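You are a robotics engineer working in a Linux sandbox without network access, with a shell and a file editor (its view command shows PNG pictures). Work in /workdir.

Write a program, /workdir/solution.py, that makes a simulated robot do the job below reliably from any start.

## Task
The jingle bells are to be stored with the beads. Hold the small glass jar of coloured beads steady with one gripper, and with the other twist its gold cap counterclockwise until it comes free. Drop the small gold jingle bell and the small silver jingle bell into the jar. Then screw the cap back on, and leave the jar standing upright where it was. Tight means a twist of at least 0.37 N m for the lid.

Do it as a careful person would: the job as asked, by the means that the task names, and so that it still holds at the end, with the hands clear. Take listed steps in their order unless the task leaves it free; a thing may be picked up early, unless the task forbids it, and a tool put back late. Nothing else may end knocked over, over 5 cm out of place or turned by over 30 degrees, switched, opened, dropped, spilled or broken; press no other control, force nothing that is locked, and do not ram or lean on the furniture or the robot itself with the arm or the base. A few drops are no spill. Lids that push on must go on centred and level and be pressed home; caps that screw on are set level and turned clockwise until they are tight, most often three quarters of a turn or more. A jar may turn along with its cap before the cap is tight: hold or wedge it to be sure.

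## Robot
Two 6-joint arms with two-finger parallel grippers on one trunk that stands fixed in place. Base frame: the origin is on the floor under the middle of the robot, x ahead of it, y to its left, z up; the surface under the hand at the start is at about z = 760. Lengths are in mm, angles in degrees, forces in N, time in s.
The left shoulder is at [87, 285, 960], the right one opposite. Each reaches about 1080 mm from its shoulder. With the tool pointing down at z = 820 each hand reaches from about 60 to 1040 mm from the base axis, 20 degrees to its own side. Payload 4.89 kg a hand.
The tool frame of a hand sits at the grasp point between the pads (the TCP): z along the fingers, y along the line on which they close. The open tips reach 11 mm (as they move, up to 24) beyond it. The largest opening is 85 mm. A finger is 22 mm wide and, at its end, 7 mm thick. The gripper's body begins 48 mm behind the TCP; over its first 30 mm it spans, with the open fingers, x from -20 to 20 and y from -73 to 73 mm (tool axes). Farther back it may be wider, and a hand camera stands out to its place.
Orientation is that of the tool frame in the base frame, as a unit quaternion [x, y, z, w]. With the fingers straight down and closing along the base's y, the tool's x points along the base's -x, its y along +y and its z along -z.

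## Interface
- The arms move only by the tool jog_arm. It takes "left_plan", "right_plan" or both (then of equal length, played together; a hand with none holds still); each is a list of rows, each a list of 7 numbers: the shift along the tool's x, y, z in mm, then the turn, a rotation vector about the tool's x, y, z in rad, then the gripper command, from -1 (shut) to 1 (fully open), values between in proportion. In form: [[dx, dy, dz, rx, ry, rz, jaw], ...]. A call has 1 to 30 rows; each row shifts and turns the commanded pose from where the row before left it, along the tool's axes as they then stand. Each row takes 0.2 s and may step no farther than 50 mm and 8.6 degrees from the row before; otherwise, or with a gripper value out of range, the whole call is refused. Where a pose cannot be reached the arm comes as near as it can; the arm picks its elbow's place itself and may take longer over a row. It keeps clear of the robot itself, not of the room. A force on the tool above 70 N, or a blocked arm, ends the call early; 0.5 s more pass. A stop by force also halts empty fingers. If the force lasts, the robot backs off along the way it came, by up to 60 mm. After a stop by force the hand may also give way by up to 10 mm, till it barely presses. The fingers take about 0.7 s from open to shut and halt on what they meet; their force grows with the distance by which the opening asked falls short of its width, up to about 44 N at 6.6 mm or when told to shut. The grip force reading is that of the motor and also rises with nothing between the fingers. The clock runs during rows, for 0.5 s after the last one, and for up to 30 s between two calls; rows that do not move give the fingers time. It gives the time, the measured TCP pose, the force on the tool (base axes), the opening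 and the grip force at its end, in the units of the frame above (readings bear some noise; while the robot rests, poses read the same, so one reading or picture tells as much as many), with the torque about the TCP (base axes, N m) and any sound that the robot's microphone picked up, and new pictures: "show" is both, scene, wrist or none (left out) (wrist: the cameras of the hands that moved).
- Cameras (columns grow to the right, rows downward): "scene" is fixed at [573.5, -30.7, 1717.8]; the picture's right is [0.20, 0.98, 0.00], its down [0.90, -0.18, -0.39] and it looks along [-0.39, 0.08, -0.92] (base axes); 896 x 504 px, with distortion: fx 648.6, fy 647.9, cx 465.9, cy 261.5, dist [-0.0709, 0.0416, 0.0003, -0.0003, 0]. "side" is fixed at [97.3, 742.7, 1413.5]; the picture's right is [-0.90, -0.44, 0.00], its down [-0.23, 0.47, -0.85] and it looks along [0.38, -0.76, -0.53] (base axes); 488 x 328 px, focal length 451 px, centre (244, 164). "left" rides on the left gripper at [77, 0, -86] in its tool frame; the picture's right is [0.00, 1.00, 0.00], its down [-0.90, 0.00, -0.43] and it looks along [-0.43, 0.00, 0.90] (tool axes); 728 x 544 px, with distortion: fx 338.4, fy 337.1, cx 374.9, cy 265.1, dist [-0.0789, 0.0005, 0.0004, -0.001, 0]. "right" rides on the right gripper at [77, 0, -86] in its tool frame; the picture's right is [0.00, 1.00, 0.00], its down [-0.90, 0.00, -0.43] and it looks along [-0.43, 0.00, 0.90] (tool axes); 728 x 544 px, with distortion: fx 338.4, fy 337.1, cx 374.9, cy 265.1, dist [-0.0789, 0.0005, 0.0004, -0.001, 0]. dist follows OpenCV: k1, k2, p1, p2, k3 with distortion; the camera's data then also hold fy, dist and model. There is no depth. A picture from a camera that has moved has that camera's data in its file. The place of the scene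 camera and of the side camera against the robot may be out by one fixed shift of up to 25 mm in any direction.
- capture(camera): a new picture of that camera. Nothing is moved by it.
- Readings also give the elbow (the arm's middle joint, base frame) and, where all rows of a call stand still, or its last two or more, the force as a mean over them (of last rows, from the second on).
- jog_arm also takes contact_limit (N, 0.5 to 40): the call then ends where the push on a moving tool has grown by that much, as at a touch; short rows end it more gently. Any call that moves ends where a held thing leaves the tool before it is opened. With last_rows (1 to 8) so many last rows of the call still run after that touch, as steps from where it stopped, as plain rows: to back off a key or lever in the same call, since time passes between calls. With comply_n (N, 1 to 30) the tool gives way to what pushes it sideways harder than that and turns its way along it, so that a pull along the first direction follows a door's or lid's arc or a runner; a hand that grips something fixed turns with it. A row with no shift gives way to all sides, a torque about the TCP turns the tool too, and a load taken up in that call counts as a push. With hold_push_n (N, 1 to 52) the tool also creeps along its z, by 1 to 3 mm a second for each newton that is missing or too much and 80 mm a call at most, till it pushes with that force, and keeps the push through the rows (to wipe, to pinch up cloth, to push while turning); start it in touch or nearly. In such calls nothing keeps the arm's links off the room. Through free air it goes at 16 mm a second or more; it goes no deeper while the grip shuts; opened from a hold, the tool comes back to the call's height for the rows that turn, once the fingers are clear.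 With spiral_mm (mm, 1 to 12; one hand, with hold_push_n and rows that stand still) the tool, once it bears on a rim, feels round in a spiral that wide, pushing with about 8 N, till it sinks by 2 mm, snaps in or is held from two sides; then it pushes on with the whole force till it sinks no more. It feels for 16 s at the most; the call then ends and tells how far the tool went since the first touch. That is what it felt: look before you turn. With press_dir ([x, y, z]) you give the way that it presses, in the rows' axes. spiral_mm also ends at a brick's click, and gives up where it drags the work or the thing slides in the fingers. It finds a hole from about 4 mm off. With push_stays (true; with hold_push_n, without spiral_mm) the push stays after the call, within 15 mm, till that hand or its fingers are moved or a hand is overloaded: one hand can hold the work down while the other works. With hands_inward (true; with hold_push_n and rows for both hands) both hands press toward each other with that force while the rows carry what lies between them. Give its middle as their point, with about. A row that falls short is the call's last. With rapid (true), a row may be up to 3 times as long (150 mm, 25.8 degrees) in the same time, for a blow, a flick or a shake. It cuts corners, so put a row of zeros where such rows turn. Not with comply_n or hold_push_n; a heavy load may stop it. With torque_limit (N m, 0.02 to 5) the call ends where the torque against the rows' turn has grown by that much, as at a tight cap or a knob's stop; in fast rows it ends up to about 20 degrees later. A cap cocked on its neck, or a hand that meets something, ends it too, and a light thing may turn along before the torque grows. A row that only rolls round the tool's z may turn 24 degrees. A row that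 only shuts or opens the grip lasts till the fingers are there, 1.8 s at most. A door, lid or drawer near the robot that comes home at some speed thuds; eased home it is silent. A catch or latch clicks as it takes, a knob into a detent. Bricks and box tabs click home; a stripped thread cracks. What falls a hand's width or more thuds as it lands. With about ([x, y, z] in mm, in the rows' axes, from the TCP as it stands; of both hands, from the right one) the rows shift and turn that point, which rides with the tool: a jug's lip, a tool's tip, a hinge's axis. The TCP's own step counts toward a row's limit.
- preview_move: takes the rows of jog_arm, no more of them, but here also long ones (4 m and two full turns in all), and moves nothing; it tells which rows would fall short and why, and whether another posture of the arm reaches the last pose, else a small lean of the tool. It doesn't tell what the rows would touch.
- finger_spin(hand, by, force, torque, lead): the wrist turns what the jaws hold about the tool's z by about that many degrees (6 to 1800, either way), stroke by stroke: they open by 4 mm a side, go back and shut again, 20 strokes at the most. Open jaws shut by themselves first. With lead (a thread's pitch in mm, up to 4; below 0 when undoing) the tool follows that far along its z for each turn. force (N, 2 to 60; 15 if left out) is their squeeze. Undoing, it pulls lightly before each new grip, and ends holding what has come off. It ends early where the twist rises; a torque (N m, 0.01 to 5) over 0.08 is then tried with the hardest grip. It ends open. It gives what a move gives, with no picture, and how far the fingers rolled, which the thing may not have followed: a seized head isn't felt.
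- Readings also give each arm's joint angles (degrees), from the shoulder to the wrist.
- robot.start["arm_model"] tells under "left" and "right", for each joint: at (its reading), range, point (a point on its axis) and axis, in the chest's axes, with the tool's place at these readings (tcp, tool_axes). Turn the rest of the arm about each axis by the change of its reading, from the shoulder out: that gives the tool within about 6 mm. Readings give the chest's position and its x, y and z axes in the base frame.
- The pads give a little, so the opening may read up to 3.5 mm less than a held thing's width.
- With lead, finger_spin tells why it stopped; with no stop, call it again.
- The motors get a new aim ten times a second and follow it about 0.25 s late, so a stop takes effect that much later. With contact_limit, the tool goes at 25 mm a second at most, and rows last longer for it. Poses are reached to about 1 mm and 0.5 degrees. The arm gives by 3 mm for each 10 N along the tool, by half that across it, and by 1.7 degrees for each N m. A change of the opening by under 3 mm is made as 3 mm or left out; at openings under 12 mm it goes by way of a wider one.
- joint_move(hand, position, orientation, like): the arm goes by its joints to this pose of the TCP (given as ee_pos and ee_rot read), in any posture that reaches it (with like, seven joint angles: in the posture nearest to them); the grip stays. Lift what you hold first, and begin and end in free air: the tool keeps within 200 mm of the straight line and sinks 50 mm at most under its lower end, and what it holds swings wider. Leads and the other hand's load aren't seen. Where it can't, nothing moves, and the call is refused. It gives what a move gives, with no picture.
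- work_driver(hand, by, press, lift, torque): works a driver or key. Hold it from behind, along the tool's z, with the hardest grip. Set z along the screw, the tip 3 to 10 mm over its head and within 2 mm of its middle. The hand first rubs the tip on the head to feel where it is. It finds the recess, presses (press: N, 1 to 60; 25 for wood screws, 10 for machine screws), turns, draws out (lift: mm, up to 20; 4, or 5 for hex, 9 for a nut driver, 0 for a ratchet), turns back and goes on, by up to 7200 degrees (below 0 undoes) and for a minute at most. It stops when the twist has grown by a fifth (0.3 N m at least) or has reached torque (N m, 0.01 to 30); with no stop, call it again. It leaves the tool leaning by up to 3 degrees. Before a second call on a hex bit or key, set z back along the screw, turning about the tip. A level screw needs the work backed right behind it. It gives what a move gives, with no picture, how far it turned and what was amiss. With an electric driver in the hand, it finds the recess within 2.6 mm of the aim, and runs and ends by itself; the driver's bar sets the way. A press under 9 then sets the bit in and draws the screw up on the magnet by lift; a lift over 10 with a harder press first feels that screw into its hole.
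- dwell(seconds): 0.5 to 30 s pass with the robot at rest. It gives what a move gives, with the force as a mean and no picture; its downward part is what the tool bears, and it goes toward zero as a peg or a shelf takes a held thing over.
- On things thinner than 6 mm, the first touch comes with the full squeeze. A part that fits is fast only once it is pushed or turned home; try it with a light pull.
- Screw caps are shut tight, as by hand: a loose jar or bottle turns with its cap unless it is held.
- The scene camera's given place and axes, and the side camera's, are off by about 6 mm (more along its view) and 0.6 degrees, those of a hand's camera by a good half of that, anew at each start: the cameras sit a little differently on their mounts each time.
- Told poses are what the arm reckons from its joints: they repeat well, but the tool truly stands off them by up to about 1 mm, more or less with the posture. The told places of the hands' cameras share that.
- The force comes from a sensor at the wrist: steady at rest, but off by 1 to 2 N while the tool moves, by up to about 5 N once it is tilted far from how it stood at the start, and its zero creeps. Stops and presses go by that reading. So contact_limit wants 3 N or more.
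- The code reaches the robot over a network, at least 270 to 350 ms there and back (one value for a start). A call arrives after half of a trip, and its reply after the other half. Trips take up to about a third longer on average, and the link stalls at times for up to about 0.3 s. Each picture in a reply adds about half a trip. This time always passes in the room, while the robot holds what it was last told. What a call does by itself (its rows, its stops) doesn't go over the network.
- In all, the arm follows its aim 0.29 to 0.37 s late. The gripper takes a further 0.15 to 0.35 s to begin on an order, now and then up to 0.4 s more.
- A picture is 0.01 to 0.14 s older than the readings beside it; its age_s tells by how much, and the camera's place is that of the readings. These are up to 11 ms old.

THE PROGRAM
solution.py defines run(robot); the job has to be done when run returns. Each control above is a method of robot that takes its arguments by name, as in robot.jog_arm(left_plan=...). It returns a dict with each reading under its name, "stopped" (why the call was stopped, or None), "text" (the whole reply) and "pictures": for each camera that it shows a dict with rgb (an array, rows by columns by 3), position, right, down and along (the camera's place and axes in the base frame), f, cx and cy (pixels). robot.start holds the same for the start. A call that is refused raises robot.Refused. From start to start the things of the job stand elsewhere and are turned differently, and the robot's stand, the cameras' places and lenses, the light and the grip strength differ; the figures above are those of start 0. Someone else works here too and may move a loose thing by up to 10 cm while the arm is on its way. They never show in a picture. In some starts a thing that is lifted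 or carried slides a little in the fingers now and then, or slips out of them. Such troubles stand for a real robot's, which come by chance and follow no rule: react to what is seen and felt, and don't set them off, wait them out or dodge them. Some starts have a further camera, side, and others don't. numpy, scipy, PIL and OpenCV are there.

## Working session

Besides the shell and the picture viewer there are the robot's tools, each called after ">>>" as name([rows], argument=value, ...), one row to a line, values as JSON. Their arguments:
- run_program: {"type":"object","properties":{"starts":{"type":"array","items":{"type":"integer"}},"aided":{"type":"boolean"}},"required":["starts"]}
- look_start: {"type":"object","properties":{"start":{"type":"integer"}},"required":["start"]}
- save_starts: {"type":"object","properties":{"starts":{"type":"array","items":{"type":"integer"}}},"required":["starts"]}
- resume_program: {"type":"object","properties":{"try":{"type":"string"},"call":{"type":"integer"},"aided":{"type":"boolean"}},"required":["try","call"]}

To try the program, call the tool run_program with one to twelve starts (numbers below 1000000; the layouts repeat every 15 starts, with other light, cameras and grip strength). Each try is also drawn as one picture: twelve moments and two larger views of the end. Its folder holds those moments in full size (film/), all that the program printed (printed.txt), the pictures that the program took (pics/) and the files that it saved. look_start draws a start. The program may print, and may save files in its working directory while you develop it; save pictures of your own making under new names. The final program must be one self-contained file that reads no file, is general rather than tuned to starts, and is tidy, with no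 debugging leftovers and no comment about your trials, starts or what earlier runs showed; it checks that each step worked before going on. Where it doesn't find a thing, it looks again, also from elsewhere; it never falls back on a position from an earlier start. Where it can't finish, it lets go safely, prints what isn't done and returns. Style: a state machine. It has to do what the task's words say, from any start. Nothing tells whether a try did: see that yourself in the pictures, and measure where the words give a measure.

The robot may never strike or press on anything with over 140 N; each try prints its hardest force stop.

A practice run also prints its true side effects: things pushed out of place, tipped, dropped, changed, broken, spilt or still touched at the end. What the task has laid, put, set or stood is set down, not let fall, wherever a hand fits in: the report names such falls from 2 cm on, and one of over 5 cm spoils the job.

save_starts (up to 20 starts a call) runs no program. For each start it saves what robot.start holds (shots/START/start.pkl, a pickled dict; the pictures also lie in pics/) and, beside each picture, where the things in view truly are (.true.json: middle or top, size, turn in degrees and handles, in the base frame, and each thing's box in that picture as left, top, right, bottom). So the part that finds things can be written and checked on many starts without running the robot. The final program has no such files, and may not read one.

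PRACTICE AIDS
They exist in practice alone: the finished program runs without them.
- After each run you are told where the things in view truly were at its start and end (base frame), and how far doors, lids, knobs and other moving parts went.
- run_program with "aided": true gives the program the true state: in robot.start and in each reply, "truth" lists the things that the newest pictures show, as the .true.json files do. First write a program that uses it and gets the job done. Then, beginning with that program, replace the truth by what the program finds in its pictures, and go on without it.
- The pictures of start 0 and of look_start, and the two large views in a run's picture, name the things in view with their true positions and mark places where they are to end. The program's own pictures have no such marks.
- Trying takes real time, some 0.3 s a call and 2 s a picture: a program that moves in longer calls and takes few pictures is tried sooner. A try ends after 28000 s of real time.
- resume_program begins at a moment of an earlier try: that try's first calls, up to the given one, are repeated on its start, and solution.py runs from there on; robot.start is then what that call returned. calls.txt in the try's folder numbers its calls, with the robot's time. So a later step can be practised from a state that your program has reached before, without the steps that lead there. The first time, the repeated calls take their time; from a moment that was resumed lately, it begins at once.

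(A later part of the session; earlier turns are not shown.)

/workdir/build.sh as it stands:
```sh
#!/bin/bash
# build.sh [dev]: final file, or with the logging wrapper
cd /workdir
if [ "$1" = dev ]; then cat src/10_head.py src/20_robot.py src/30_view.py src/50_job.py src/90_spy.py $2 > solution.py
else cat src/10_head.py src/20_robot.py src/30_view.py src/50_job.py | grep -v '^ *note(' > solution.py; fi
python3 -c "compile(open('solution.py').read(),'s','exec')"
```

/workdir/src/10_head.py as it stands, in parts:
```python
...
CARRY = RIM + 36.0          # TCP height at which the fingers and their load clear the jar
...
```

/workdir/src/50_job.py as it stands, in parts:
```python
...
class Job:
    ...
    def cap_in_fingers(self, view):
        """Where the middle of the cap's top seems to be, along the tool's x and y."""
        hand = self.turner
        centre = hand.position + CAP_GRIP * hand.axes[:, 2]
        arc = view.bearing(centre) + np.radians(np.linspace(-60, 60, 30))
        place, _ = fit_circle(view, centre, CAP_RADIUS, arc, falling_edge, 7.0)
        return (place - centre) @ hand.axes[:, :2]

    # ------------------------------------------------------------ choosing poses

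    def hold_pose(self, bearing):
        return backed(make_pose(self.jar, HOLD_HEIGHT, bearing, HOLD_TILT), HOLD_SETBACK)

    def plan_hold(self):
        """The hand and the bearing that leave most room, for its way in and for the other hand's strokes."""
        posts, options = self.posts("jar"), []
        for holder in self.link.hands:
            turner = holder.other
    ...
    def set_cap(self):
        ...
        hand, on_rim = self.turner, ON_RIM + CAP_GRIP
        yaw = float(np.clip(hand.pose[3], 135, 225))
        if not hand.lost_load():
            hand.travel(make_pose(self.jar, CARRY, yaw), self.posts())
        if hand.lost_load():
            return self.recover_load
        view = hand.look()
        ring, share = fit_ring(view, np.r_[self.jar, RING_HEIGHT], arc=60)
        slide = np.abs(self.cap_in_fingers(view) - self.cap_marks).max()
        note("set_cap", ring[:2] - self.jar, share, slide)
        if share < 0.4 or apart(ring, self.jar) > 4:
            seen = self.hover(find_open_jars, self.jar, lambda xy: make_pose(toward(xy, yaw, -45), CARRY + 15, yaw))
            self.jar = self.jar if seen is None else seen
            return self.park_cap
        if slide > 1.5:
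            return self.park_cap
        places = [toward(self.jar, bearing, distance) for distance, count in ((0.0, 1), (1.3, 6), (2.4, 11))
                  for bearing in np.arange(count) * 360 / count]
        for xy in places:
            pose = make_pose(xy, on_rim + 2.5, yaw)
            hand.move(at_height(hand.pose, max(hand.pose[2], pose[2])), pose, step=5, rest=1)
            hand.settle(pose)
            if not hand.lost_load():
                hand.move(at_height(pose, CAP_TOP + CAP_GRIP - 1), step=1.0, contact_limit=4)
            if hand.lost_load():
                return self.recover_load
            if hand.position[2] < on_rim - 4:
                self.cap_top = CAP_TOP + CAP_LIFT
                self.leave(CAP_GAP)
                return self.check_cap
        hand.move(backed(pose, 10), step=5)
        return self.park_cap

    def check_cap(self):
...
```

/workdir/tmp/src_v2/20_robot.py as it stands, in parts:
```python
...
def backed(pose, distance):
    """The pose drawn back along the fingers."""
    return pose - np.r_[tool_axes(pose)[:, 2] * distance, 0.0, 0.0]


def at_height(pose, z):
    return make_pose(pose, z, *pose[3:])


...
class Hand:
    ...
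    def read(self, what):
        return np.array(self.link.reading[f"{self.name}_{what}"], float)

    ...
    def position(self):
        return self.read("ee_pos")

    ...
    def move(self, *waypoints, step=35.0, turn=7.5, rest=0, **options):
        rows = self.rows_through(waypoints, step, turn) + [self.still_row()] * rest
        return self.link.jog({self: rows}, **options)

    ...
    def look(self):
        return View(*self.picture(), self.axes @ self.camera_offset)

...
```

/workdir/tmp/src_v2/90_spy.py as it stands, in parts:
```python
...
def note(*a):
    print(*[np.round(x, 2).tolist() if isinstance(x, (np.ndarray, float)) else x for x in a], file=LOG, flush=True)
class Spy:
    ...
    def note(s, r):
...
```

```bash
cd /workdir; grep -A32 '#101 ' runs/015_start48/log.txt | cut -c1-170; echo; grep -h 'MOVED lid' runs/015_start48/log.txt | head -20;  grep -B3 -A16 'set_cap \[' runs/011_start35/log.txt | head -30| cut -c1-150
```

```text
 #101 223s r n8 [413.2, 167.8, 884.0] yaw 194.8 F [-0.3, 0.1, 0.3] T [-0.06, -0.03, 0.01] gap 50.2 
   MOVED lid 0 [314.0, 204.0, 870.0] -> [413.0, 168.0, 877.0] tilt 0
 #102 228s r n18 [413.5, 168.1, 795.5] yaw 194.8 F [0.1, 0.1, 0.8] T [-0.03, 0.03, 0.02] gap 50.2 
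   MOVED lid 0 [413.0, 168.0, 877.0] -> [413.0, 168.0, 788.0] tilt 0
 #103 231s r n16 [413.0, 167.8, 781.9] yaw 194.8 F [0.4, -0.1, 0.8] T [0.01, 0.07, 0.01] gap 50.2 stopped in row 13 (right hand): the force on the tool changed by as much
   MOVED lid 0 [413.0, 168.0, 788.0] -> [412.0, 168.0, 775.0] tilt 0
 #104 233s r n1 [413.0, 167.8, 781.9] yaw 194.8 F [0.2, -0.1, 0.3] T [0.0, 0.03, 0.01] gap 66.5 
   MOVED lid 0 [412.0, 168.0, 775.0] -> [412.0, 168.0, 767.0] tilt 0
 #105 235s r n4 [413.4, 168.1, 832.2] yaw 194.8 F [0.1, -0.1, 0.2] T [-0.01, 0.03, -0.01] gap 66.5 
  -> sight [413.17, 167.73]
== measure_neck
  -> free_yaws [195, 105]
 #107 238s r n6 [314.6, 203.8, 891.9] yaw 194.8 F [0.4, -0.5, 0.2] T [0.05, 0.07, 0.01] gap 66.5 
  -> sight [314.88, 203.45]
  -> free_yaws [195, 105]
 #109 240s r n2 [314.6, 203.7, 891.9] yaw 194.8 F [0.7, -0.4, 0.3] T [0.03, 0.1, 0.01] gap 66.5 
 #111 244s r n16 [315.7, 203.5, 891.9] yaw 105.0 F [-0.3, 0.3, 0.4] T [-0.06, -0.05, 0.01] gap 66.5 
   shares [0.92, 0.95] 0.12 -0.5
  -> measure [314.4, 203.78, 832.76]
== fetch_cap
  -> free_yaws [105, 195]
 #113 247s r n5 [413.0, 167.8, 883.7] yaw 105.0 F [0.1, 0.0, 0.1] T [-0.02, 0.02, 0.02] gap 66.5 
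  -> sight [412.12, 167.93]
  -> free_yaws [105, 195]
 #115 249s r n2 [412.7, 168.3, 883.9] yaw 105.0 F [0.1, -0.2, 0.3] T [0.0, 0.03, 0.01] gap 66.5 
 #117 253s r n12 [412.7, 168.2, 884.0] yaw 195.1 F [0.1, -0.2, 0.2] T [0.02, 0.01, 0.02] gap 66.5 
   shares [1.0, 1.0] 0.38 -0.42
  -> measure [412.83, 167.66, 773.8]
 #119 259s r n22 [413.4, 168.0, 783.0] yaw 195.1 F [0.2, 0.1, 0.3] T [-0.04, 0.03, 0.01] gap 66.5 
 #120 261s r n3 [412.7, 167.3, 784.0] yaw 195.1 F [-0.6, -0.3, 0.6] T [0.02, -0.08, 0.01] gap 66.5 
 #121 263s r n1 [412.7, 167.3, 784.0] yaw 195.1 F [-0.1, -0.1, 0.3] T [-0.02, 0.0, 0.01] gap 50.2 
   MOVED lid 0 [412.0, 168.0, 767.0] -> [413.0, 167.0, 768.0] tilt 0
  -> cap_in_fingers [-1.08, -0.14]

   MOVED lid 0 [314.0, 204.0, 848.0] -> [314.0, 204.0, 851.0] tilt 0
   MOVED lid 0 [314.0, 204.0, 851.0] -> [314.0, 204.0, 868.0] tilt 0
   MOVED lid 0 [314.0, 204.0, 868.0] -> [413.0, 167.0, 868.0] tilt 0
   MOVED lid 0 [413.0, 167.0, 868.0] -> [413.0, 168.0, 780.0] tilt 0
   MOVED lid 0 [413.0, 168.0, 780.0] -> [413.0, 167.0, 768.0] tilt 0
   MOVED lid 0 [413.0, 167.0, 768.0] -> [413.0, 167.0, 779.0] tilt 0
   MOVED lid 0 [413.0, 167.0, 779.0] -> [314.0, 204.0, 870.0] tilt 0
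   MOVED lid 0 [314.0, 204.0, 870.0] -> [413.0, 168.0, 877.0] tilt 0
   MOVED lid 0 [413.0, 168.0, 877.0] -> [413.0, 168.0, 788.0] tilt 0
   MOVED lid 0 [413.0, 168.0, 788.0] -> [412.0, 168.0, 775.0] tilt 0
   MOVED lid 0 [412.0, 168.0, 775.0] -> [412.0, 168.0, 767.0] tilt 0
   MOVED lid 0 [412.0, 168.0, 767.0] -> [413.0, 167.0, 768.0] tilt 0
   MOVED lid 0 [413.0, 167.0, 768.0] -> [412.0, 167.0, 779.0] tilt 0
   MOVED lid 0 [412.0, 167.0, 779.0] -> [314.0, 203.0, 868.0] tilt 0
   MOVED lid 0 [314.0, 203.0, 868.0] -> [314.0, 203.0, 858.0] tilt 0
   MOVED lid 0 [315.0, 204.0, 858.0] -> [315.0, 204.0, 847.0] tilt 0
 #102 222s r n30 [284.0, 124.7, 883.2] yaw 135.2 F [0.0, 0.1, 0.6] T [-0.01, -0.02, 0.0] gap 49.9 
 #103 224s r n2 [256.6, 136.3, 883.1] yaw 135.3 F [0.0, 0.5, 0.3] T [-0.04, 0.0, 0.0] gap 49.9 
  -> cap_in_fingers [-8.04, 0.38]
set_cap [-0.22, -0.44] 0.92 7.98
== park_cap
  -> parking_pose [361.05, 222.65, 783.8, 135.0, 90.0]
 #105 230s r n20 [360.2, 223.7, 797.3] yaw 135.2 F [-0.8, 0.9, 0.8] T [-0.11, -0.11, 0.01] gap 49.9 
 #106 233s r n18 [359.9, 223.4, 781.8] yaw 135.2 F [0.0, 0.1, 1.7] T [-0.03, -0.04, 0.0] gap 49.9 stopped in row 14 (right hand): the force on the too
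 #107 235s r n1 [359.9, 223.4, 781.8] yaw 135.2 F [-0.1, 0.9, 0.3] T [-0.12, -0.04, -0.01] gap 66.7 
 #108 237s r n4 [361.4, 222.5, 833.7] yaw 135.2 F [-0.2, 0.4, 0.2] T [-0.05, -0.03, -0.03] gap 66.7 
  -> sight [359.46, 223.61]
== fetch_cap
  -> free_yaws [135, 225]
 #110 240s r n8 [258.0, 136.1, 891.7] yaw 135.2 F [-0.2, 0.7, 0.2] T [-0.08, -0.02, 0.01] gap 66.7 
  -> sight [257.71, 135.73]
 #112 242s r n2 [258.1, 136.1, 891.8] yaw 135.2 F [-0.4, 0.6, 0.7] T [-0.07, -0.06, 0.01] gap 66.7 
 #114 246s r n12 [258.0, 136.0, 891.8] yaw 225.2 F [0.2, 0.6, 0.2] T [-0.07, 0.02, -0.02] gap 66.7 
  -> measure [257.77, 135.67, 832.33]
  -> free_yaws [225, 135]
 #116 250s r n8 [359.9, 224.3, 833.7] yaw 225.0 F [-0.2, -0.1, 0.6] T [0.03, -0.03, 0.02] gap 66.7 
--
== set_cap
 #129 272s r n20 [258.5, 134.9, 884.1] yaw 135.0 F [0.4, 0.3, 0.9] T [-0.02, 0.05, 0.02] gap 49.9 
  -> cap_in_fingers [-1.4, 0.62]
set_cap [-0.18, -0.29] 0.93 0.61
 #131 275s r n4 [258.7, 135.5, 875.0] yaw 135.0 F [-0.5, 0.6, 0.7] T [-0.09, -0.08, 0.02] gap 49.9 
 #132 276s r n3 [257.9, 135.5, 873.9] yaw 135.0 F [-0.2, 0.5, 0.3] T [-0.08, -0.03, 0.03] gap 49.9 
 #133 280s r n16 [257.7, 135.6, 863.2] yaw 135.0 F [-0.7, 0.8, 0.7] T [-0.12, -0.12, 0.04] gap 49.9 stopped in row 14 (right hand): the force on the t
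 #134 282s r n1 [257.7, 135.6, 863.2] yaw 135.0 F [-0.9, 0.2, -0.1] T [-0.01, -0.14, 0.03] gap 66.1 
 #135 284s r n4 [257.9, 135.3, 913.8] yaw 135.0 F [-0.2, 0.0, -0.4] T [-0.02, -0.03, -0.01] gap 66.1 
```

```bash
cd /workdir; python3 - <<'E'
def rep(a,b):
    global s
    assert s.count(a)==1,(s.count(a),a)
    s=s.replace(a,b)
p='src/50_job.py'; s=open(p).read()
rep('''        slide = np.abs(self.cap_in_fingers(view) - self.cap_marks).max()
        note("set_cap", ring[:2] - self.jar, share, slide)
''','''        note("set_cap", ring[:2] - self.jar, share, self.cap_slide(view))
''')
rep('''        if slide > 1.5:
''','''        if self.cap_slide(view) > 2:
''')
rep('''            if hand.position[2] < on_rim - 4:
                self.cap_top''','''            if hand.position[2] < on_rim - 4:
                slide = self.cap_slide(hand.look())
                note("seated", slide, hand.position[2])
                if slide > 4:
                    break
                self.cap_top''')
rep('''        hand.move(backed(pose, 10), step=5)
        return self.park_cap
''','''        hand.move(at_height(pose, CARRY), step=5)
        return self.park_cap
''')
rep('''    # ------------------------------------------------------------ choosing poses
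''','''    def cap_slide(self, view):
        """How far the cap seems to have slid in the fingers since it was taken."""
        return np.abs(self.cap_in_fingers(view) - self.cap_marks).max()

    # ------------------------------------------------------------ choosing poses
''')
open(p,'w').write(s)
E
./build.sh dev
```

```text
(no output)
```

>>> run_program(starts=[66,67,68,69,70,71,72,73,74,76], aided=true)

```text
start 66: the program ran to its end; ended at 347 s after 158 calls; force stops 0; side effects: none; picture: runs/016_start66/film.png
truly, at the start (base frame, mm): bead jar middle [283.0, 97.0, 804.0], turned -104.0 degrees; jingle bell middle [322.0, -87.0, 770.0], turned 0.0 degrees; jingle bell middle [441.0, -29.0, 770.0], turned 132.0 degrees; star ornament middle [536.0, -245.0, 762.0], turned 110.0 degrees; ornament stand middle [572.0, -80.0, 864.0], turned 90.0 degrees; sponge middle [550.0, -350.0, 776.0]; rubber stamp middle [720.0, -230.0, 799.0], turned 158.0 degrees; coiling dowel middle [685.0, 330.0, 765.0], turned 94.0 degrees; pipe cleaner middle [632.0, 377.0, 763.0]; pipe cleaner middle [603.0, 378.0, 763.0]; wooden base middle [770.0, 290.0, 765.0], turned 90.0 degrees; gift box lid middle [720.0, -80.0, 769.0], turned 93.0 degrees; bead bowl middle [550.0, 71.0, 783.0], turned 90.0 degrees; mini pom-pom middle [777.0, 144.0, 771.0], turned 152.0 degrees; mini pom-pom middle [766.0, 130.0, 771.0], turned 126.0 degrees; mini pom-pom middle [758.0, 115.0, 771.0], turned 105.0 degrees
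truly, at the end (base frame, mm): bead jar middle [284.0, 97.0, 804.0], turned -104.0 degrees; jingle bell middle [273.0, 93.0, 791.0], turned -173.0 degrees; jingle bell middle [296.0, 87.0, 794.0], turned -2.0 degrees; sponge middle [550.0, -350.0, 776.0]; pipe cleaner middle [603.0, 378.0, 763.0]; pipe cleaner middle [632.0, 377.0, 763.0]; star ornament middle [536.0, -245.0, 762.0], turned 110.0 degrees; coiling dowel middle [685.0, 330.0, 765.0], turned 94.0 degrees
Both bells are in the jar, and its cap is on with 0.60 N m.
OPEN BELL BELL CAP CLOSE

start 67: the program ran to its end; ended at 378 s after 164 calls; force stops 0; side effects: none; picture: runs/016_start67/film.png
truly, at the start (base frame, mm): bead jar middle [411.0, 141.0, 804.0], turned 95.0 degrees; jingle bell middle [441.0, -73.0, 770.0], turned 101.0 degrees; jingle bell middle [246.0, -248.0, 770.0], turned -92.0 degrees; ornament stand middle [572.0, -230.0, 864.0], turned 90.0 degrees; gift box lid middle [720.0, -230.0, 769.0], turned 93.0 degrees; star ornament middle [536.0, -395.0, 762.0], turned 110.0 degrees; pipe cleaner middle [632.0, 227.0, 763.0]; pipe cleaner middle [603.0, 228.0, 763.0]; rubber stamp middle [720.0, -380.0, 799.0], turned 158.0 degrees; bead bowl middle [599.0, -50.0, 783.0], turned 90.0 degrees; coiling dowel middle [685.0, 180.0, 765.0], turned 94.0 degrees; lid middle [411.0, 141.0, 844.0], turned 95.0 degrees; sponge middle [550.0, -500.0, 776.0]; wooden base middle [770.0, 140.0, 765.0], turned 90.0 degrees; gift box middle [840.0, -230.0, 795.0], turned 90.0 degrees
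truly, at the end (base frame, mm): bead jar middle [410.0, 141.0, 804.0], turned 95.0 degrees; jingle bell middle [423.0, 146.0, 791.0], turned 95.0 degrees; jingle bell middle [397.0, 151.0, 795.0], turned 176.0 degrees; sponge middle [550.0, -500.0, 776.0]; star ornament middle [536.0, -395.0, 762.0], turned 110.0 degrees; lid middle [410.0, 141.0, 844.0], turned -139.0 degrees; ornament stand middle [572.0, -230.0, 864.0], turned 90.0 degrees; rubber stamp middle [720.0, -380.0, 799.0], turned 158.0 degrees
Both bells are in the jar, and its cap is on with 0.66 N m.
OPEN BELL BELL CAP CLOSE

start 68: the program ran to its end; ended at 343 s after 160 calls; force stops 0; side effects: none; picture: runs/016_start68/film.png
truly, at the start (base frame, mm): bead jar middle [293.0, -21.0, 804.0], turned -95.0 degrees; jingle bell middle [310.0, 34.0, 770.0], turned -179.0 degrees; jingle bell middle [419.0, -70.0, 770.0], turned 123.0 degrees; star ornament middle [586.0, -345.0, 762.0], turned 110.0 degrees; sponge middle [600.0, -450.0, 776.0]; ornament stand middle [622.0, -180.0, 864.0], turned 90.0 degrees; rubber stamp middle [770.0, -330.0, 799.0], turned 158.0 degrees; pipe cleaner middle [653.0, 278.0, 763.0]; pipe cleaner middle [682.0, 278.0, 763.0]; bead bowl middle [501.0, 0.0, 783.0], turned 90.0 degrees; coiling dowel middle [735.0, 230.0, 765.0], turned 94.0 degrees; gift box lid middle [770.0, -180.0, 769.0], turned 93.0 degrees; lid middle [293.0, -21.0, 844.0], turned -95.0 degrees; ink pad middle [770.0, -450.0, 768.0], turned 90.0 degrees
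truly, at the end (base frame, mm): bead jar middle [290.0, -21.0, 804.0], turned -96.0 degrees; jingle bell middle [279.0, -21.0, 791.0], turned 9.0 degrees; jingle bell middle [300.0, -28.0, 796.0], turned 146.0 degrees; sponge middle [600.0, -450.0, 776.0]; star ornament middle [586.0, -345.0, 762.0], turned 110.0 degrees; yarn ball middle [678.0, 679.0, 806.0], turned 110.0 degrees
Both bells are in the jar, and its cap is on with 0.66 N m.
OPEN BELL BELL CAP CLOSE

start 69: the program ran to its end; ended at 354 s after 164 calls; force stops 0; side effects: none; picture: runs/016_start69/film.png
truly, at the start (base frame, mm): bead jar middle [314.0, 204.0, 804.0], turned -146.0 degrees; jingle bell middle [248.0, -39.0, 770.0], turned -156.0 degrees; jingle bell middle [504.0, 57.0, 770.0], turned -161.0 degrees; bead bowl middle [600.0, -33.0, 783.0], turned 90.0 degrees; ornament stand middle [622.0, -180.0, 864.0], turned 90.0 degrees; lid middle [314.0, 204.0, 844.0], turned -146.0 degrees; yarn ball middle [678.0, 679.0, 806.0], turned 110.0 degrees; gift box lid middle [770.0, -180.0, 769.0], turned 93.0 degrees; mini pom-pom middle [808.0, 16.0, 771.0], turned 105.0 degrees; mini pom-pom middle [816.0, 31.0, 771.0], turned 126.0 degrees; pipe cleaner middle [653.0, 278.0, 763.0]; mini pom-pom middle [826.0, 11.0, 771.0], turned 110.0 degrees; mini pom-pom middle [827.0, 44.0, 771.0], turned 152.0 degrees; mini pom-pom middle [833.0, 29.0, 771.0], turned 94.0 degrees; mini pom-pom middle [847.0, -11.0, 771.0], turned 127.0 degrees; pom-pom tray middle [840.0, 5.0, 771.0], turned 90.0 degrees
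truly, at the end (base frame, mm): bead jar middle [315.0, 205.0, 804.0], turned -146.0 degrees; jingle bell middle [307.0, 213.0, 790.0], turned 138.0 degrees; jingle bell middle [324.0, 188.0, 798.0], turned -108.0 degrees; sponge middle [600.0, -450.0, 776.0]; lid middle [315.0, 205.0, 844.0], turned -50.0 degrees; star ornament middle [586.0, -345.0, 762.0], turned 110.0 degrees; yarn ball middle [678.0, 679.0, 806.0], turned 110.0 degrees
Both bells are in the jar, and its cap is on with 0.65 N m.
OPEN BELL BELL CAP CLOSE

start 70: the program ran to its end; ended at 346 s after 157 calls; force stops 0; side effects: none; picture: runs/016_start70/film.png
truly, at the start (base frame, mm): bead jar middle [468.0, 157.0, 804.0], turned -90.0 degrees; jingle bell middle [326.0, -118.0, 770.0], turned -147.0 degrees; jingle bell middle [325.0, -5.0, 770.0], turned 143.0 degrees; lid middle [468.0, 157.0, 844.0], turned -91.0 degrees; bead bowl middle [497.0, 0.0, 783.0], turned 90.0 degrees; pipe cleaner middle [653.0, 278.0, 763.0]; ornament stand middle [622.0, -180.0, 864.0], turned 90.0 degrees; pipe cleaner middle [682.0, 277.0, 763.0]; coiling dowel middle [735.0, 230.0, 765.0], turned 94.0 degrees; gift box lid middle [770.0, -180.0, 769.0], turned 93.0 degrees; star ornament middle [586.0, -345.0, 762.0], turned 110.0 degrees; mini pom-pom middle [808.0, 15.0, 771.0], turned 105.0 degrees; mini pom-pom middle [816.0, 30.0, 771.0], turned 126.0 degrees; mini pom-pom middle [826.0, 11.0, 771.0], turned 110.0 degrees
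truly, at the end (base frame, mm): bead jar middle [469.0, 157.0, 804.0], turned -90.0 degrees; jingle bell middle [458.0, 154.0, 791.0], turned 178.0 degrees; jingle bell middle [486.0, 157.0, 796.0], turned -77.0 degrees; sponge middle [600.0, -450.0, 776.0]; star ornament middle [586.0, -345.0, 762.0], turned 110.0 degrees; lid middle [469.0, 157.0, 844.0], turned -39.0 degrees; yarn ball middle [679.0, 679.0, 806.0], turned 110.0 degrees
Both bells are in the jar, and its cap is on with 0.61 N m.
OPEN BELL BELL CAP CLOSE

start 71: the program ran to its end; ended at 359 s after 162 calls; force stops 0; side effects: none; picture: runs/016_start71/film.png
truly, at the start (base frame, mm): bead jar middle [418.0, 203.0, 804.0], turned 165.0 degrees; jingle bell middle [291.0, 136.0, 770.0], turned -6.0 degrees; jingle bell middle [318.0, 49.0, 770.0], turned -73.0 degrees; yarn ball middle [629.0, 679.0, 806.0], turned 110.0 degrees; lid middle [418.0, 203.0, 844.0], turned 165.0 degrees; yarn end middle [687.0, 652.0, 776.0]; pipe cleaner middle [603.0, 278.0, 763.0]; bead bowl middle [667.0, 0.0, 783.0], turned 90.0 degrees; pipe cleaner middle [632.0, 277.0, 763.0]; ornament stand middle [572.0, -180.0, 864.0], turned 90.0 degrees
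truly, at the end (base frame, mm): bead jar middle [419.0, 202.0, 804.0], turned 165.0 degrees; jingle bell middle [415.0, 211.0, 792.0], turned 42.0 degrees; jingle bell middle [430.0, 203.0, 796.0], turned -27.0 degrees; sponge middle [550.0, -450.0, 776.0]; lid middle [419.0, 202.0, 844.0], turned -99.0 degrees; star ornament middle [536.0, -345.0, 762.0], turned 110.0 degrees; yarn ball middle [629.0, 679.0, 806.0], turned 110.0 degrees; pipe cleaner middle [603.0, 278.0, 763.0]; pipe cleaner middle [632.0, 277.0, 763.0]; yarn end middle [687.0, 652.0, 776.0]
truly, parts that move: brown first winding arch turns from 0 (shut) to 120 (open) degrees: 0 at the start, 0 to 0 on the way, 0 at the end
Both bells are in the jar, and its cap is on with 0.61 N m.
OPEN BELL BELL CAP CLOSE

start 72: the program ran to its end; ended at 363 s after 164 calls; force stops 0; side effects: none; picture: runs/016_start72/film.png
truly, at the start (base frame, mm): bead jar middle [228.0, -148.0, 804.0], turned -69.0 degrees; jingle bell middle [251.0, 31.0, 770.0], turned 164.0 degrees; jingle bell middle [214.0, -3.0, 770.0], turned 93.0 degrees; sponge middle [550.0, -500.0, 776.0]; star ornament middle [536.0, -395.0, 762.0], turned 110.0 degrees; bead bowl middle [598.0, -50.0, 783.0], turned 90.0 degrees; ornament stand middle [572.0, -230.0, 864.0], turned 90.0 degrees; rubber stamp middle [720.0, -380.0, 799.0], turned 158.0 degrees; lid middle [228.0, -148.0, 844.0], turned -69.0 degrees
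truly, at the end (base frame, mm): bead jar middle [228.0, -149.0, 804.0], turned -68.0 degrees; jingle bell middle [220.0, -158.0, 792.0], turned -103.0 degrees; jingle bell middle [247.0, -148.0, 796.0], turned 160.0 degrees; sponge middle [550.0, -500.0, 776.0]; star ornament middle [536.0, -395.0, 762.0], turned 110.0 degrees; yarn ball middle [629.0, 629.0, 806.0], turned 110.0 degrees; ornament stand middle [572.0, -230.0, 864.0], turned 90.0 degrees; yarn end middle [686.0, 602.0, 776.0]; lid middle [228.0, -149.0, 844.0], turned 28.0 degrees; rubber stamp middle [720.0, -380.0, 799.0], turned 158.0 degrees; pipe cleaner middle [603.0, 228.0, 763.0]
Both bells are in the jar, and its cap is on with 0.66 N m.
OPEN BELL BELL CAP CLOSE

start 73: the program ran to its end; ended at 376 s after 164 calls; force stops 0; side effects: none; picture: runs/016_start73/film.png
truly, at the start (base frame, mm): bead jar middle [353.0, 101.0, 804.0], turned 129.0 degrees; jingle bell middle [255.0, -113.0, 770.0], turned -86.0 degrees; jingle bell middle [435.0, -176.0, 770.0], turned -59.0 degrees; ornament stand middle [572.0, -180.0, 864.0], turned 90.0 degrees; star ornament middle [536.0, -345.0, 762.0], turned 110.0 degrees; lid middle [353.0, 101.0, 844.0], turned 129.0 degrees; rubber stamp middle [720.0, -330.0, 799.0], turned 158.0 degrees; gift box lid middle [720.0, -180.0, 769.0], turned 93.0 degrees; sponge middle [550.0, -450.0, 776.0]; pipe cleaner middle [603.0, 278.0, 763.0]; pipe cleaner middle [632.0, 277.0, 763.0]; bead bowl middle [621.0, 0.0, 783.0], turned 90.0 degrees; coiling dowel middle [685.0, 230.0, 765.0], turned 94.0 degrees; ink pad middle [720.0, -450.0, 768.0], turned 90.0 degrees; gift box middle [840.0, -180.0, 795.0], turned 90.0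 degrees; wooden base middle [770.0, 190.0, 765.0], turned 90.0 degrees
truly, at the end (base frame, mm): bead jar middle [352.0, 102.0, 804.0], turned 127.0 degrees; jingle bell middle [361.0, 113.0, 791.0], turned -41.0 degrees; jingle bell middle [339.0, 92.0, 796.0], turned -100.0 degrees; sponge middle [550.0, -450.0, 776.0]; star ornament middle [536.0, -345.0, 762.0], turned 110.0 degrees; yarn ball middle [629.0, 679.0, 806.0], turned 110.0 degrees; pipe cleaner middle [603.0, 278.0, 763.0]; pipe cleaner middle [632.0, 277.0, 763.0]; lid middle [352.0, 102.0, 844.0], turned -138.0 degrees; yarn end middle [687.0, 652.0, 776.0]
Both bells are in the jar, and its cap is on with 0.66 N m.
OPEN BELL BELL CAP CLOSE

start 74: the program ran to its end; ended at 369 s after 169 calls; force stops 0; side effects: none; picture: runs/016_start74/film.png
truly, at the start (base frame, mm): bead jar middle [314.0, 127.0, 804.0], turned -68.0 degrees; jingle bell middle [510.0, 51.0, 770.0], turned 43.0 degrees; jingle bell middle [457.0, -49.0, 770.0], turned -23.0 degrees; ornament stand middle [622.0, -180.0, 864.0], turned 90.0 degrees; bead bowl middle [666.0, 0.0, 783.0], turned 90.0 degrees; pipe cleaner middle [653.0, 278.0, 763.0]; pipe cleaner middle [682.0, 277.0, 763.0]; coiling dowel middle [735.0, 230.0, 765.0], turned 94.0 degrees; gift box lid middle [770.0, -180.0, 769.0], turned 93.0 degrees; lid middle [314.0, 127.0, 844.0], turned -68.0 degrees; yarn ball middle [679.0, 679.0, 806.0], turned 110.0 degrees; star ornament middle [586.0, -345.0, 762.0], turned 110.0 degrees; mini pom-pom middle [808.0, 15.0, 771.0], turned 105.0 degrees; mini pom-pom middle [816.0, 30.0, 771.0], turned 126.0 degrees; yarn end middle [737.0, 652.0, 776.0]; mini pom-pom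 middle [826.0, 11.0, 771.0], turned 110.0 degrees
truly, at the end (base frame, mm): bead jar middle [313.0, 127.0, 804.0], turned -69.0 degrees; jingle bell middle [302.0, 120.0, 793.0], turned 4.0 degrees; jingle bell middle [327.0, 124.0, 793.0], turned -151.0 degrees; sponge middle [600.0, -450.0, 776.0]; star ornament middle [586.0, -345.0, 762.0], turned 110.0 degrees; lid middle [313.0, 127.0, 844.0], turned 27.0 degrees
Both bells are in the jar, and its cap is on with 0.64 N m.
OPEN BELL BELL CAP CLOSE

start 76: the program ran to its end; ended at 813 s after 372 calls; force stops 0; side effects: none; picture: runs/016_start76/film.png
truly, at the start (base frame, mm): bead jar middle [397.0, 154.0, 804.0], turned -45.0 degrees; jingle bell middle [369.0, -10.0, 770.0], turned -97.0 degrees; jingle bell middle [340.0, 54.0, 770.0], turned -64.0 degrees; lid middle [397.0, 154.0, 844.0], turned -45.0 degrees; pipe cleaner middle [603.0, 228.0, 763.0]; pipe cleaner middle [632.0, 227.0, 763.0]; bead bowl middle [667.0, -50.0, 783.0], turned 90.0 degrees; ornament stand middle [572.0, -230.0, 864.0], turned 90.0 degrees; yarn ball middle [629.0, 629.0, 806.0], turned 110.0 degrees
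truly, at the end (base frame, mm): bead jar middle [396.0, 155.0, 804.0], turned -47.0 degrees; jingle bell middle [393.0, 145.0, 789.0], turned 86.0 degrees; jingle bell middle [411.0, 157.0, 795.0], turned 162.0 degrees; sponge middle [550.0, -500.0, 776.0]; star ornament middle [536.0, -395.0, 762.0], turned 110.0 degrees; yarn ball middle [629.0, 629.0, 806.0], turned 110.0 degrees; lid middle [396.0, 155.0, 844.0], turned 132.0 degrees; ornament stand middle [572.0, -230.0, 864.0], turned 90.0 degrees; yarn end middle [687.0, 602.0, 776.0]; rubber stamp middle [720.0, -380.0, 799.0], turned 158.0 degrees
Both bells are in the jar, and its cap is on with 0.62 N m.
OPEN BELL BELL CAP hold_jar aim_at_cap tighten check_tight unscrew survey check_cap park_cap CAP CLOSE
```

```bash
cd /workdir; python3 chk.py runs/016_* | grep -v 'stock[^ ]*$'; grep -h 'seated' runs/016*/log.txt | tr '\n' ';'; echo; awk '/== set_cap/{f=1} f' runs/016_start76/log.txt | grep -v 'free_yaws' | sed -n 1,112p | cut -c1-135 | sed 's/T \[[^,]*,[^,]*,/T[/'
```

```text
016_start73 stock[[354,100],[255,-115],[433,-178]] pick_bell:NONE
seated 0.43 864.3;seated 0.45 863.0;seated 0.87 862.9;seated 0.4 863.3;seated 0.34 862.9;seated 0.43 863.8;seated 0.09 862.7;seated 0.36 862.9;seated 0.1 863.0;seated 0.13 863.3;seated 1.66 862.9;
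== set_cap
 #97 210s r n14 [396.4, 153.2, 884.5] yaw 180.0 F [0.2, -0.3, 0.0] T[ 0.03] gap 50.0 
   MOVED lid 0 [292.0, 152.0, 780.0] -> [396.0, 153.0, 868.0] tilt 0
  -> cap_in_fingers [1.42, -0.54]
set_cap [-0.76, 0.57] 1.0 0.47
  -> cap_in_fingers [1.42, -0.54]
 #99 212s r n4 [396.2, 153.1, 874.8] yaw 180.0 F [-0.2, 0.3, 0.2] T[ 0.02] gap 50.0 
   MOVED lid 0 [396.0, 153.0, 868.0] -> [396.0, 153.0, 859.0] tilt 0
 #100 214s r n3 [396.9, 153.1, 873.9] yaw 180.0 F [0.4, -0.1, 0.1] T[ 0.03] gap 50.0 
 #101 217s r n16 [397.3, 153.3, 863.3] yaw 180.0 F [0.5, -0.7, 0.8] T[ 0.01] gap 50.0 stopped in row 13 (right hand): the f
   MOVED lid 0 [397.0, 153.0, 858.0] -> [397.0, 153.0, 847.0] tilt 0
  -> cap_in_fingers [0.81, -0.98]
seated 0.13 863.3
 #103 219s r n1 [397.3, 153.3, 863.3] yaw 180.0 F [0.6, -0.5, 0.6] T[ 0.02] gap 66.0 
 #104 221s r n4 [397.0, 153.1, 913.6] yaw 180.0 F [0.2, -0.5, 0.1] T[ 0.03] gap 66.0 
== check_cap
 #105 223s r n3 [395.9, 153.2, 913.3] yaw 180.0 F [0.6, 0.4, -0.3] T[ 0.02] gap 66.0 
  -> sight [398.58, 152.62]
 #107 225s r n2 [397.8, 152.0, 913.5] yaw 180.0 F [0.1, -0.2, -0.2] T[ 0.03] gap 66.0 
 #109 229s r n12 [398.0, 152.0, 913.6] yaw 89.9 F [0.1, -0.3, 0.2] T[ 0.0] gap 66.0 
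   shares [0.4, 1.0] 0.44 -1.53
  -> measure [399.3, 153.75, 854.98]
check_cap [2.57, 0.56, 4.98]
== hold_jar
  -> plan_hold ['left', np.float64(232.5)]
 #111 236s r n25 [397.7, -479.9, 1080.3] yaw 180.0 F [-0.1, -0.2, 0.0] T[ 0.0] gap 84.8 
 #112 240s l n17 [465.6, 239.1, 926.6] yaw 232.4 F [3.1, -1.8, -4.5] T[ -0.48] gap 85.2 
  -> sight [398.75, 155.08]
 #114 246s l n7 [464.3, 240.3, 835.6] yaw 232.5 F [3.2, -1.1, -4.3] T[ -0.45] gap 85.2 
  -> sight [400.41, 157.09]
 #116 249s l n4 [434.8, 201.6, 815.9] yaw 232.5 F [3.0, -1.3, -4.4] T[ -0.45] gap 85.2 
  -> sight [400.26, 156.62]
 #118 253s l n4 [403.3, 160.3, 797.6] yaw 232.5 F [3.2, -1.0, -4.5] T[ -0.44] gap 85.2 
  -> sight [399.3, 156.02]
 #120 256s l n1 [403.5, 160.5, 797.5] yaw 232.4 F [3.4, -1.4, -4.8] T[ -0.48] gap 59.2 
== aim_at_cap
 #121 262s r n25 [398.4, 156.2, 914.8] yaw 187.3 F [0.4, 0.1, 0.0] T[ 0.01] gap 66.0 
 #123 266s r n12 [398.4, 156.0, 915.0] yaw 277.5 F [1.3, -0.7, -0.2] T[ 0.01] gap 66.0 
   shares [1.0, 0.66] 2.09 0.74
  -> measure [397.71, 151.96, 854.98]
== tighten
 #125 270s r n11 [397.1, 152.5, 864.8] yaw 277.5 F [0.6, -0.6, 0.5] T[ 0.03] gap 66.0 
 #126 272s r n3 [397.9, 151.1, 864.7] yaw 277.5 F [0.9, -0.4, 0.4] T[ 0.01] gap 66.0 
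 #127 273s r n3 [397.7, 152.2, 865.9] yaw 277.5 F [0.7, -0.3, -0.1] T[ 0.02] gap 66.0 
 #128 276s r n1 [396.9, 152.1, 866.1] yaw 277.5 F [-0.2, -0.7, 2.6] T[ 0.01] gap 50.5 
 #129 280s r n18 [396.8, 153.0, 865.2] yaw 187.7 F [-2.4, -0.3, 3.4] T[ 0.06] gap 50.5 
 #130 282s r n1 [396.4, 153.0, 865.2] yaw 187.6 F [0.4, -0.5, 0.4] T[ 0.01] gap 66.5 
 #131 286s r n12 [398.0, 151.9, 862.6] yaw 277.3 F [0.7, -0.7, 0.8] T[ 0.02] gap 66.5 
 #132 287s r n3 [398.0, 152.1, 864.0] yaw 277.5 F [0.6, -0.8, 0.2] T[ 0.02] gap 66.5 
 #133 290s r n1 [397.4, 152.1, 864.0] yaw 277.5 F [-2.4, -0.6, 0.7] T[ -0.02] gap 50.5 
 #134 294s r n18 [397.0, 153.0, 863.2] yaw 187.6 F [-5.8, 1.3, 5.1] T[ 0.09] gap 50.5 
 #135 297s r n1 [396.0, 153.0, 862.9] yaw 187.6 F [0.1, -0.5, -0.2] T[ 0.02] gap 66.5 
   MOVED bead jar 0 [398.0, 153.0, 804.0] -> [396.0, 153.0, 804.0] tilt 0
   MOVED jingle bell 1 [415.0, 154.0, 797.0] -> [413.0, 154.0, 797.0] tilt 48
   MOVED lid 0 [398.0, 153.0, 845.0] -> [396.0, 153.0, 845.0] tilt 0
 #136 301s r n12 [399.7, 151.0, 860.6] yaw 277.5 F [0.4, -0.5, 0.0] T[ 0.0] gap 66.5 
 #137 302s r n3 [398.1, 151.1, 862.9] yaw 277.5 F [0.5, -0.4, -0.3] T[ 0.02] gap 66.5 
 #138 304s r n3 [398.1, 152.2, 863.1] yaw 277.5 F [0.7, -0.6, 0.2] T[ 0.02] gap 66.5 
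 #139 306s r n1 [397.2, 152.0, 863.4] yaw 277.5 F [-2.6, 0.9, 0.8] T[ 0.03] gap 50.5 
 #140 310s r n18 [396.5, 153.0, 862.3] yaw 202.4 F [0.1, -0.6, 0.0] T[ -0.45] gap 50.5 stopped in row 17 (right hand): the 
 #141 312s r n1 [396.6, 153.0, 862.2] yaw 203.7 F [1.1, -0.4, 0.0] T[ 0.01] gap 66.5 
 #142 315s r n10 [398.0, 152.0, 862.8] yaw 277.4 F [0.7, -0.7, 0.3] T[ 0.02] gap 66.5 
 #143 317s r n1 [398.0, 152.0, 863.0] yaw 277.3 F [0.7, -0.9, 0.5] T[ 0.03] gap 50.5 
 #144 319s r n3 [397.8, 152.1, 863.0] yaw 275.1 F [-0.4, -0.3, 0.1] T[ 0.51] gap 50.5 
 #145 320s r n3 [397.7, 152.1, 862.9] yaw 272.5 F [0.1, -0.7, -0.2] T[ 0.57] gap 50.5 
 #146 322s r n3 [397.6, 152.1, 862.9] yaw 269.4 F [0.5, -0.2, 0.3] T[ 0.64] gap 50.5 
 #147 324s r n1 [397.6, 152.1, 862.9] yaw 268.4 F [0.1, -0.6, -0.1] T[ 0.01] gap 66.5 
 #148 326s r n4 [397.9, 151.9, 912.5] yaw 268.4 F [0.6, -0.8, -0.2] T[ -0.01] gap 66.5 
== check_tight
 #149 327s r n3 [398.0, 152.0, 911.8] yaw 277.1 F [0.5, -0.7, 0.5] T[ -0.01] gap 66.5 
 #151 331s r n12 [398.0, 151.9, 911.8] yaw 187.2 F [0.8, -0.2, 0.2] T[ 0.03] gap 66.5 
   shares [0.62, 1.0] 1.98 0.83
  -> measure [398.49, 151.73, 852.51]
check_tight 0.61 2.51
== unscrew
 #153 335s r n11 [398.8, 151.6, 863.9] yaw 187.3 F [0.5, -0.2, 0.1] T[ 0.04] gap 66.5 
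 #154 336s r n3 [398.1, 151.6, 861.9] yaw 187.3 F [0.5, -0.7, 0.4] T[ 0.02] gap 66.5 
 #155 339s r n1 [397.7, 152.6, 862.7] yaw 187.3 F [0.4, 3.0, 1.6] T[ 0.01] gap 50.8 
 #156 340s r n3 [397.6, 152.6, 862.7] yaw 187.3 F [0.3, 3.0, 1.7] T[ 0.01] gap 50.8 
 #157 342s r n4 [398.0, 152.5, 863.2] yaw 187.3 F [-0.5, 2.9, -3.7] T[ 0.01] gap 50.8 
 #158 343s r n1 [397.7, 152.5, 862.7] yaw 187.3 F [-0.4, 2.3, 0.8] T[ -0.01] gap 50.8 
 #159 345s r n1 [397.6, 151.6, 861.7] yaw 187.3 F [0.3, -0.5, 0.6] T[ 0.03] gap 66.5 
 #160 346s r n1 [397.6, 151.7, 861.8] yaw 187.3 F [0.3, -0.5, 0.4] T[ 0.02] gap 66.5 
 #161 348s r n3 [398.6, 151.6, 863.1] yaw 187.8 F [0.6, -0.8, 0.5] T[ 0.01] gap 66.5 
 #162 350s r n1 [398.8, 152.8, 864.0] yaw 187.7 F [-1.4, 1.8, 1.9] T[ -0.01] gap 50.8 
 #163 354s r n14 [397.7, 152.9, 865.1] yaw 277.5 F [-2.9, 4.8, 1.2] T[ -0.02] gap 50.8 
 #164 356s r n4 [397.6, 153.0, 865.4] yaw 277.5 F [-1.8, 3.7, -3.0] T[ 0.0] gap 50.8 
 #165 357s r n1 [397.7, 153.2, 865.1] yaw 277.5 F [-2.4, 3.8, 2.1] T[ 0.0] gap 50.8 
 #166 360s r n1 [397.7, 154.0, 865.0] yaw 277.5 F [0.5, -0.1, -0.1] T[ 0.02] gap 66.5 
   MOVED jingle bell 0 [395.0, 142.0, 790.0] -> [394.0, 143.0, 789.0] tilt 125
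 #167 363s r n12 [399.3, 151.6, 864.0] yaw 187.5 F [0.3, -0.1, -0.1] T[ 0.0] gap 66.5 
 #168 364s r n3 [398.3, 151.8, 863.0] yaw 187.6 F [0.5, 0.1, -0.1] T[ 0.02] gap 66.5 
 #169 367s r n1 [397.9, 152.5, 863.8] yaw 187.6 F [1.0, 2.8, -0.3] T[ 0.02] gap 50.0 
 #170 370s r n14 [397.7, 152.7, 865.1] yaw 277.5 F [-0.5, 2.5, 0.2] T[ -0.02] gap 50.0 
 #171 372s r n4 [397.3, 152.5, 865.5] yaw 277.5 F [0.8, 3.6, -3.6] T[ -0.02] gap 50.0 
 #172 373s r n1 [397.6, 152.6, 865.1] yaw 277.5 F [-0.5, 2.7, 1.1] T[ -0.02] gap 50.0 
 #173 376s r n1 [397.5, 153.1, 865.1] yaw 277.5 F [0.6, -1.1, 0.5] T[ 0.03] gap 66.0 
 #174 379s r n12 [398.6, 152.1, 864.9] yaw 187.7 F [0.3, -0.2, 0.4] T[ 0.01] gap 66.0 
 #175 382s r n1 [398.4, 152.5, 865.5] yaw 187.8 F [0.3, 2.1, 2.0] T[ 0.02] gap 50.8 
 #176 386s r n14 [397.7, 152.8, 866.5] yaw 277.5 F [-2.4, 1.9, 4.4] T[ 0.0] gap 50.8 
 #177 387s r n4 [398.0, 152.9, 867.6] yaw 277.5 F [-1.2, 2.8, -1.1] T[ 0.02] gap 50.8 
 #178 388s r n1 [397.6, 152.7, 866.5] yaw 277.5 F [-0.7, 2.5, 4.1] T[ 0.02] gap 50.8 
 #179 390s r n1 [397.5, 153.0, 866.6] yaw 277.5 F [0.5, -0.5, 0.0] T[ 0.02] gap 66.5 
 #180 394s r n12 [398.6, 151.8, 864.7] yaw 187.6 F [0.1, -0.4, 0.0] T[ 0.0] gap 66.5 
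 #181 396s r n1 [398.4, 152.2, 865.5] yaw 187.7 F [0.2, 1.9, 2.2] T[ -0.01] gap 50.0 
 #182 400s r n14 [397.9, 152.9, 865.6] yaw 277.9 F [-1.3, 3.5, 2.5] T[ 0.01] gap 50.0 
 #183 402s r n4 [397.7, 152.4, 867.1] yaw 277.9 F [-0.2, 3.3, -0.6] T[ 0.01] gap 50.0 
   MOVED lid 0 [398.0, 152.0, 847.0] -> [398.0, 152.0, 849.0] tilt 0
 #184 403s r n1 [397.9, 152.5, 865.4] yaw 277.9 F [-1.8, 3.8, 2.7] T[ 0.02] gap 50.0 
   MOVED lid 0 [398.0, 152.0, 849.0] -> [398.0, 152.0, 847.0] tilt 0
 #185 405s r n1 [397.7, 152.7, 865.4] yaw 277.9 F [0.0, -0.4, 0.2] T[ 0.03] gap 66.0 
 #186 408s r n12 [398.5, 151.6, 864.4] yaw 187.6 F [0.0, 0.0, 0.6] T[ 0.01] gap 66.0 
```

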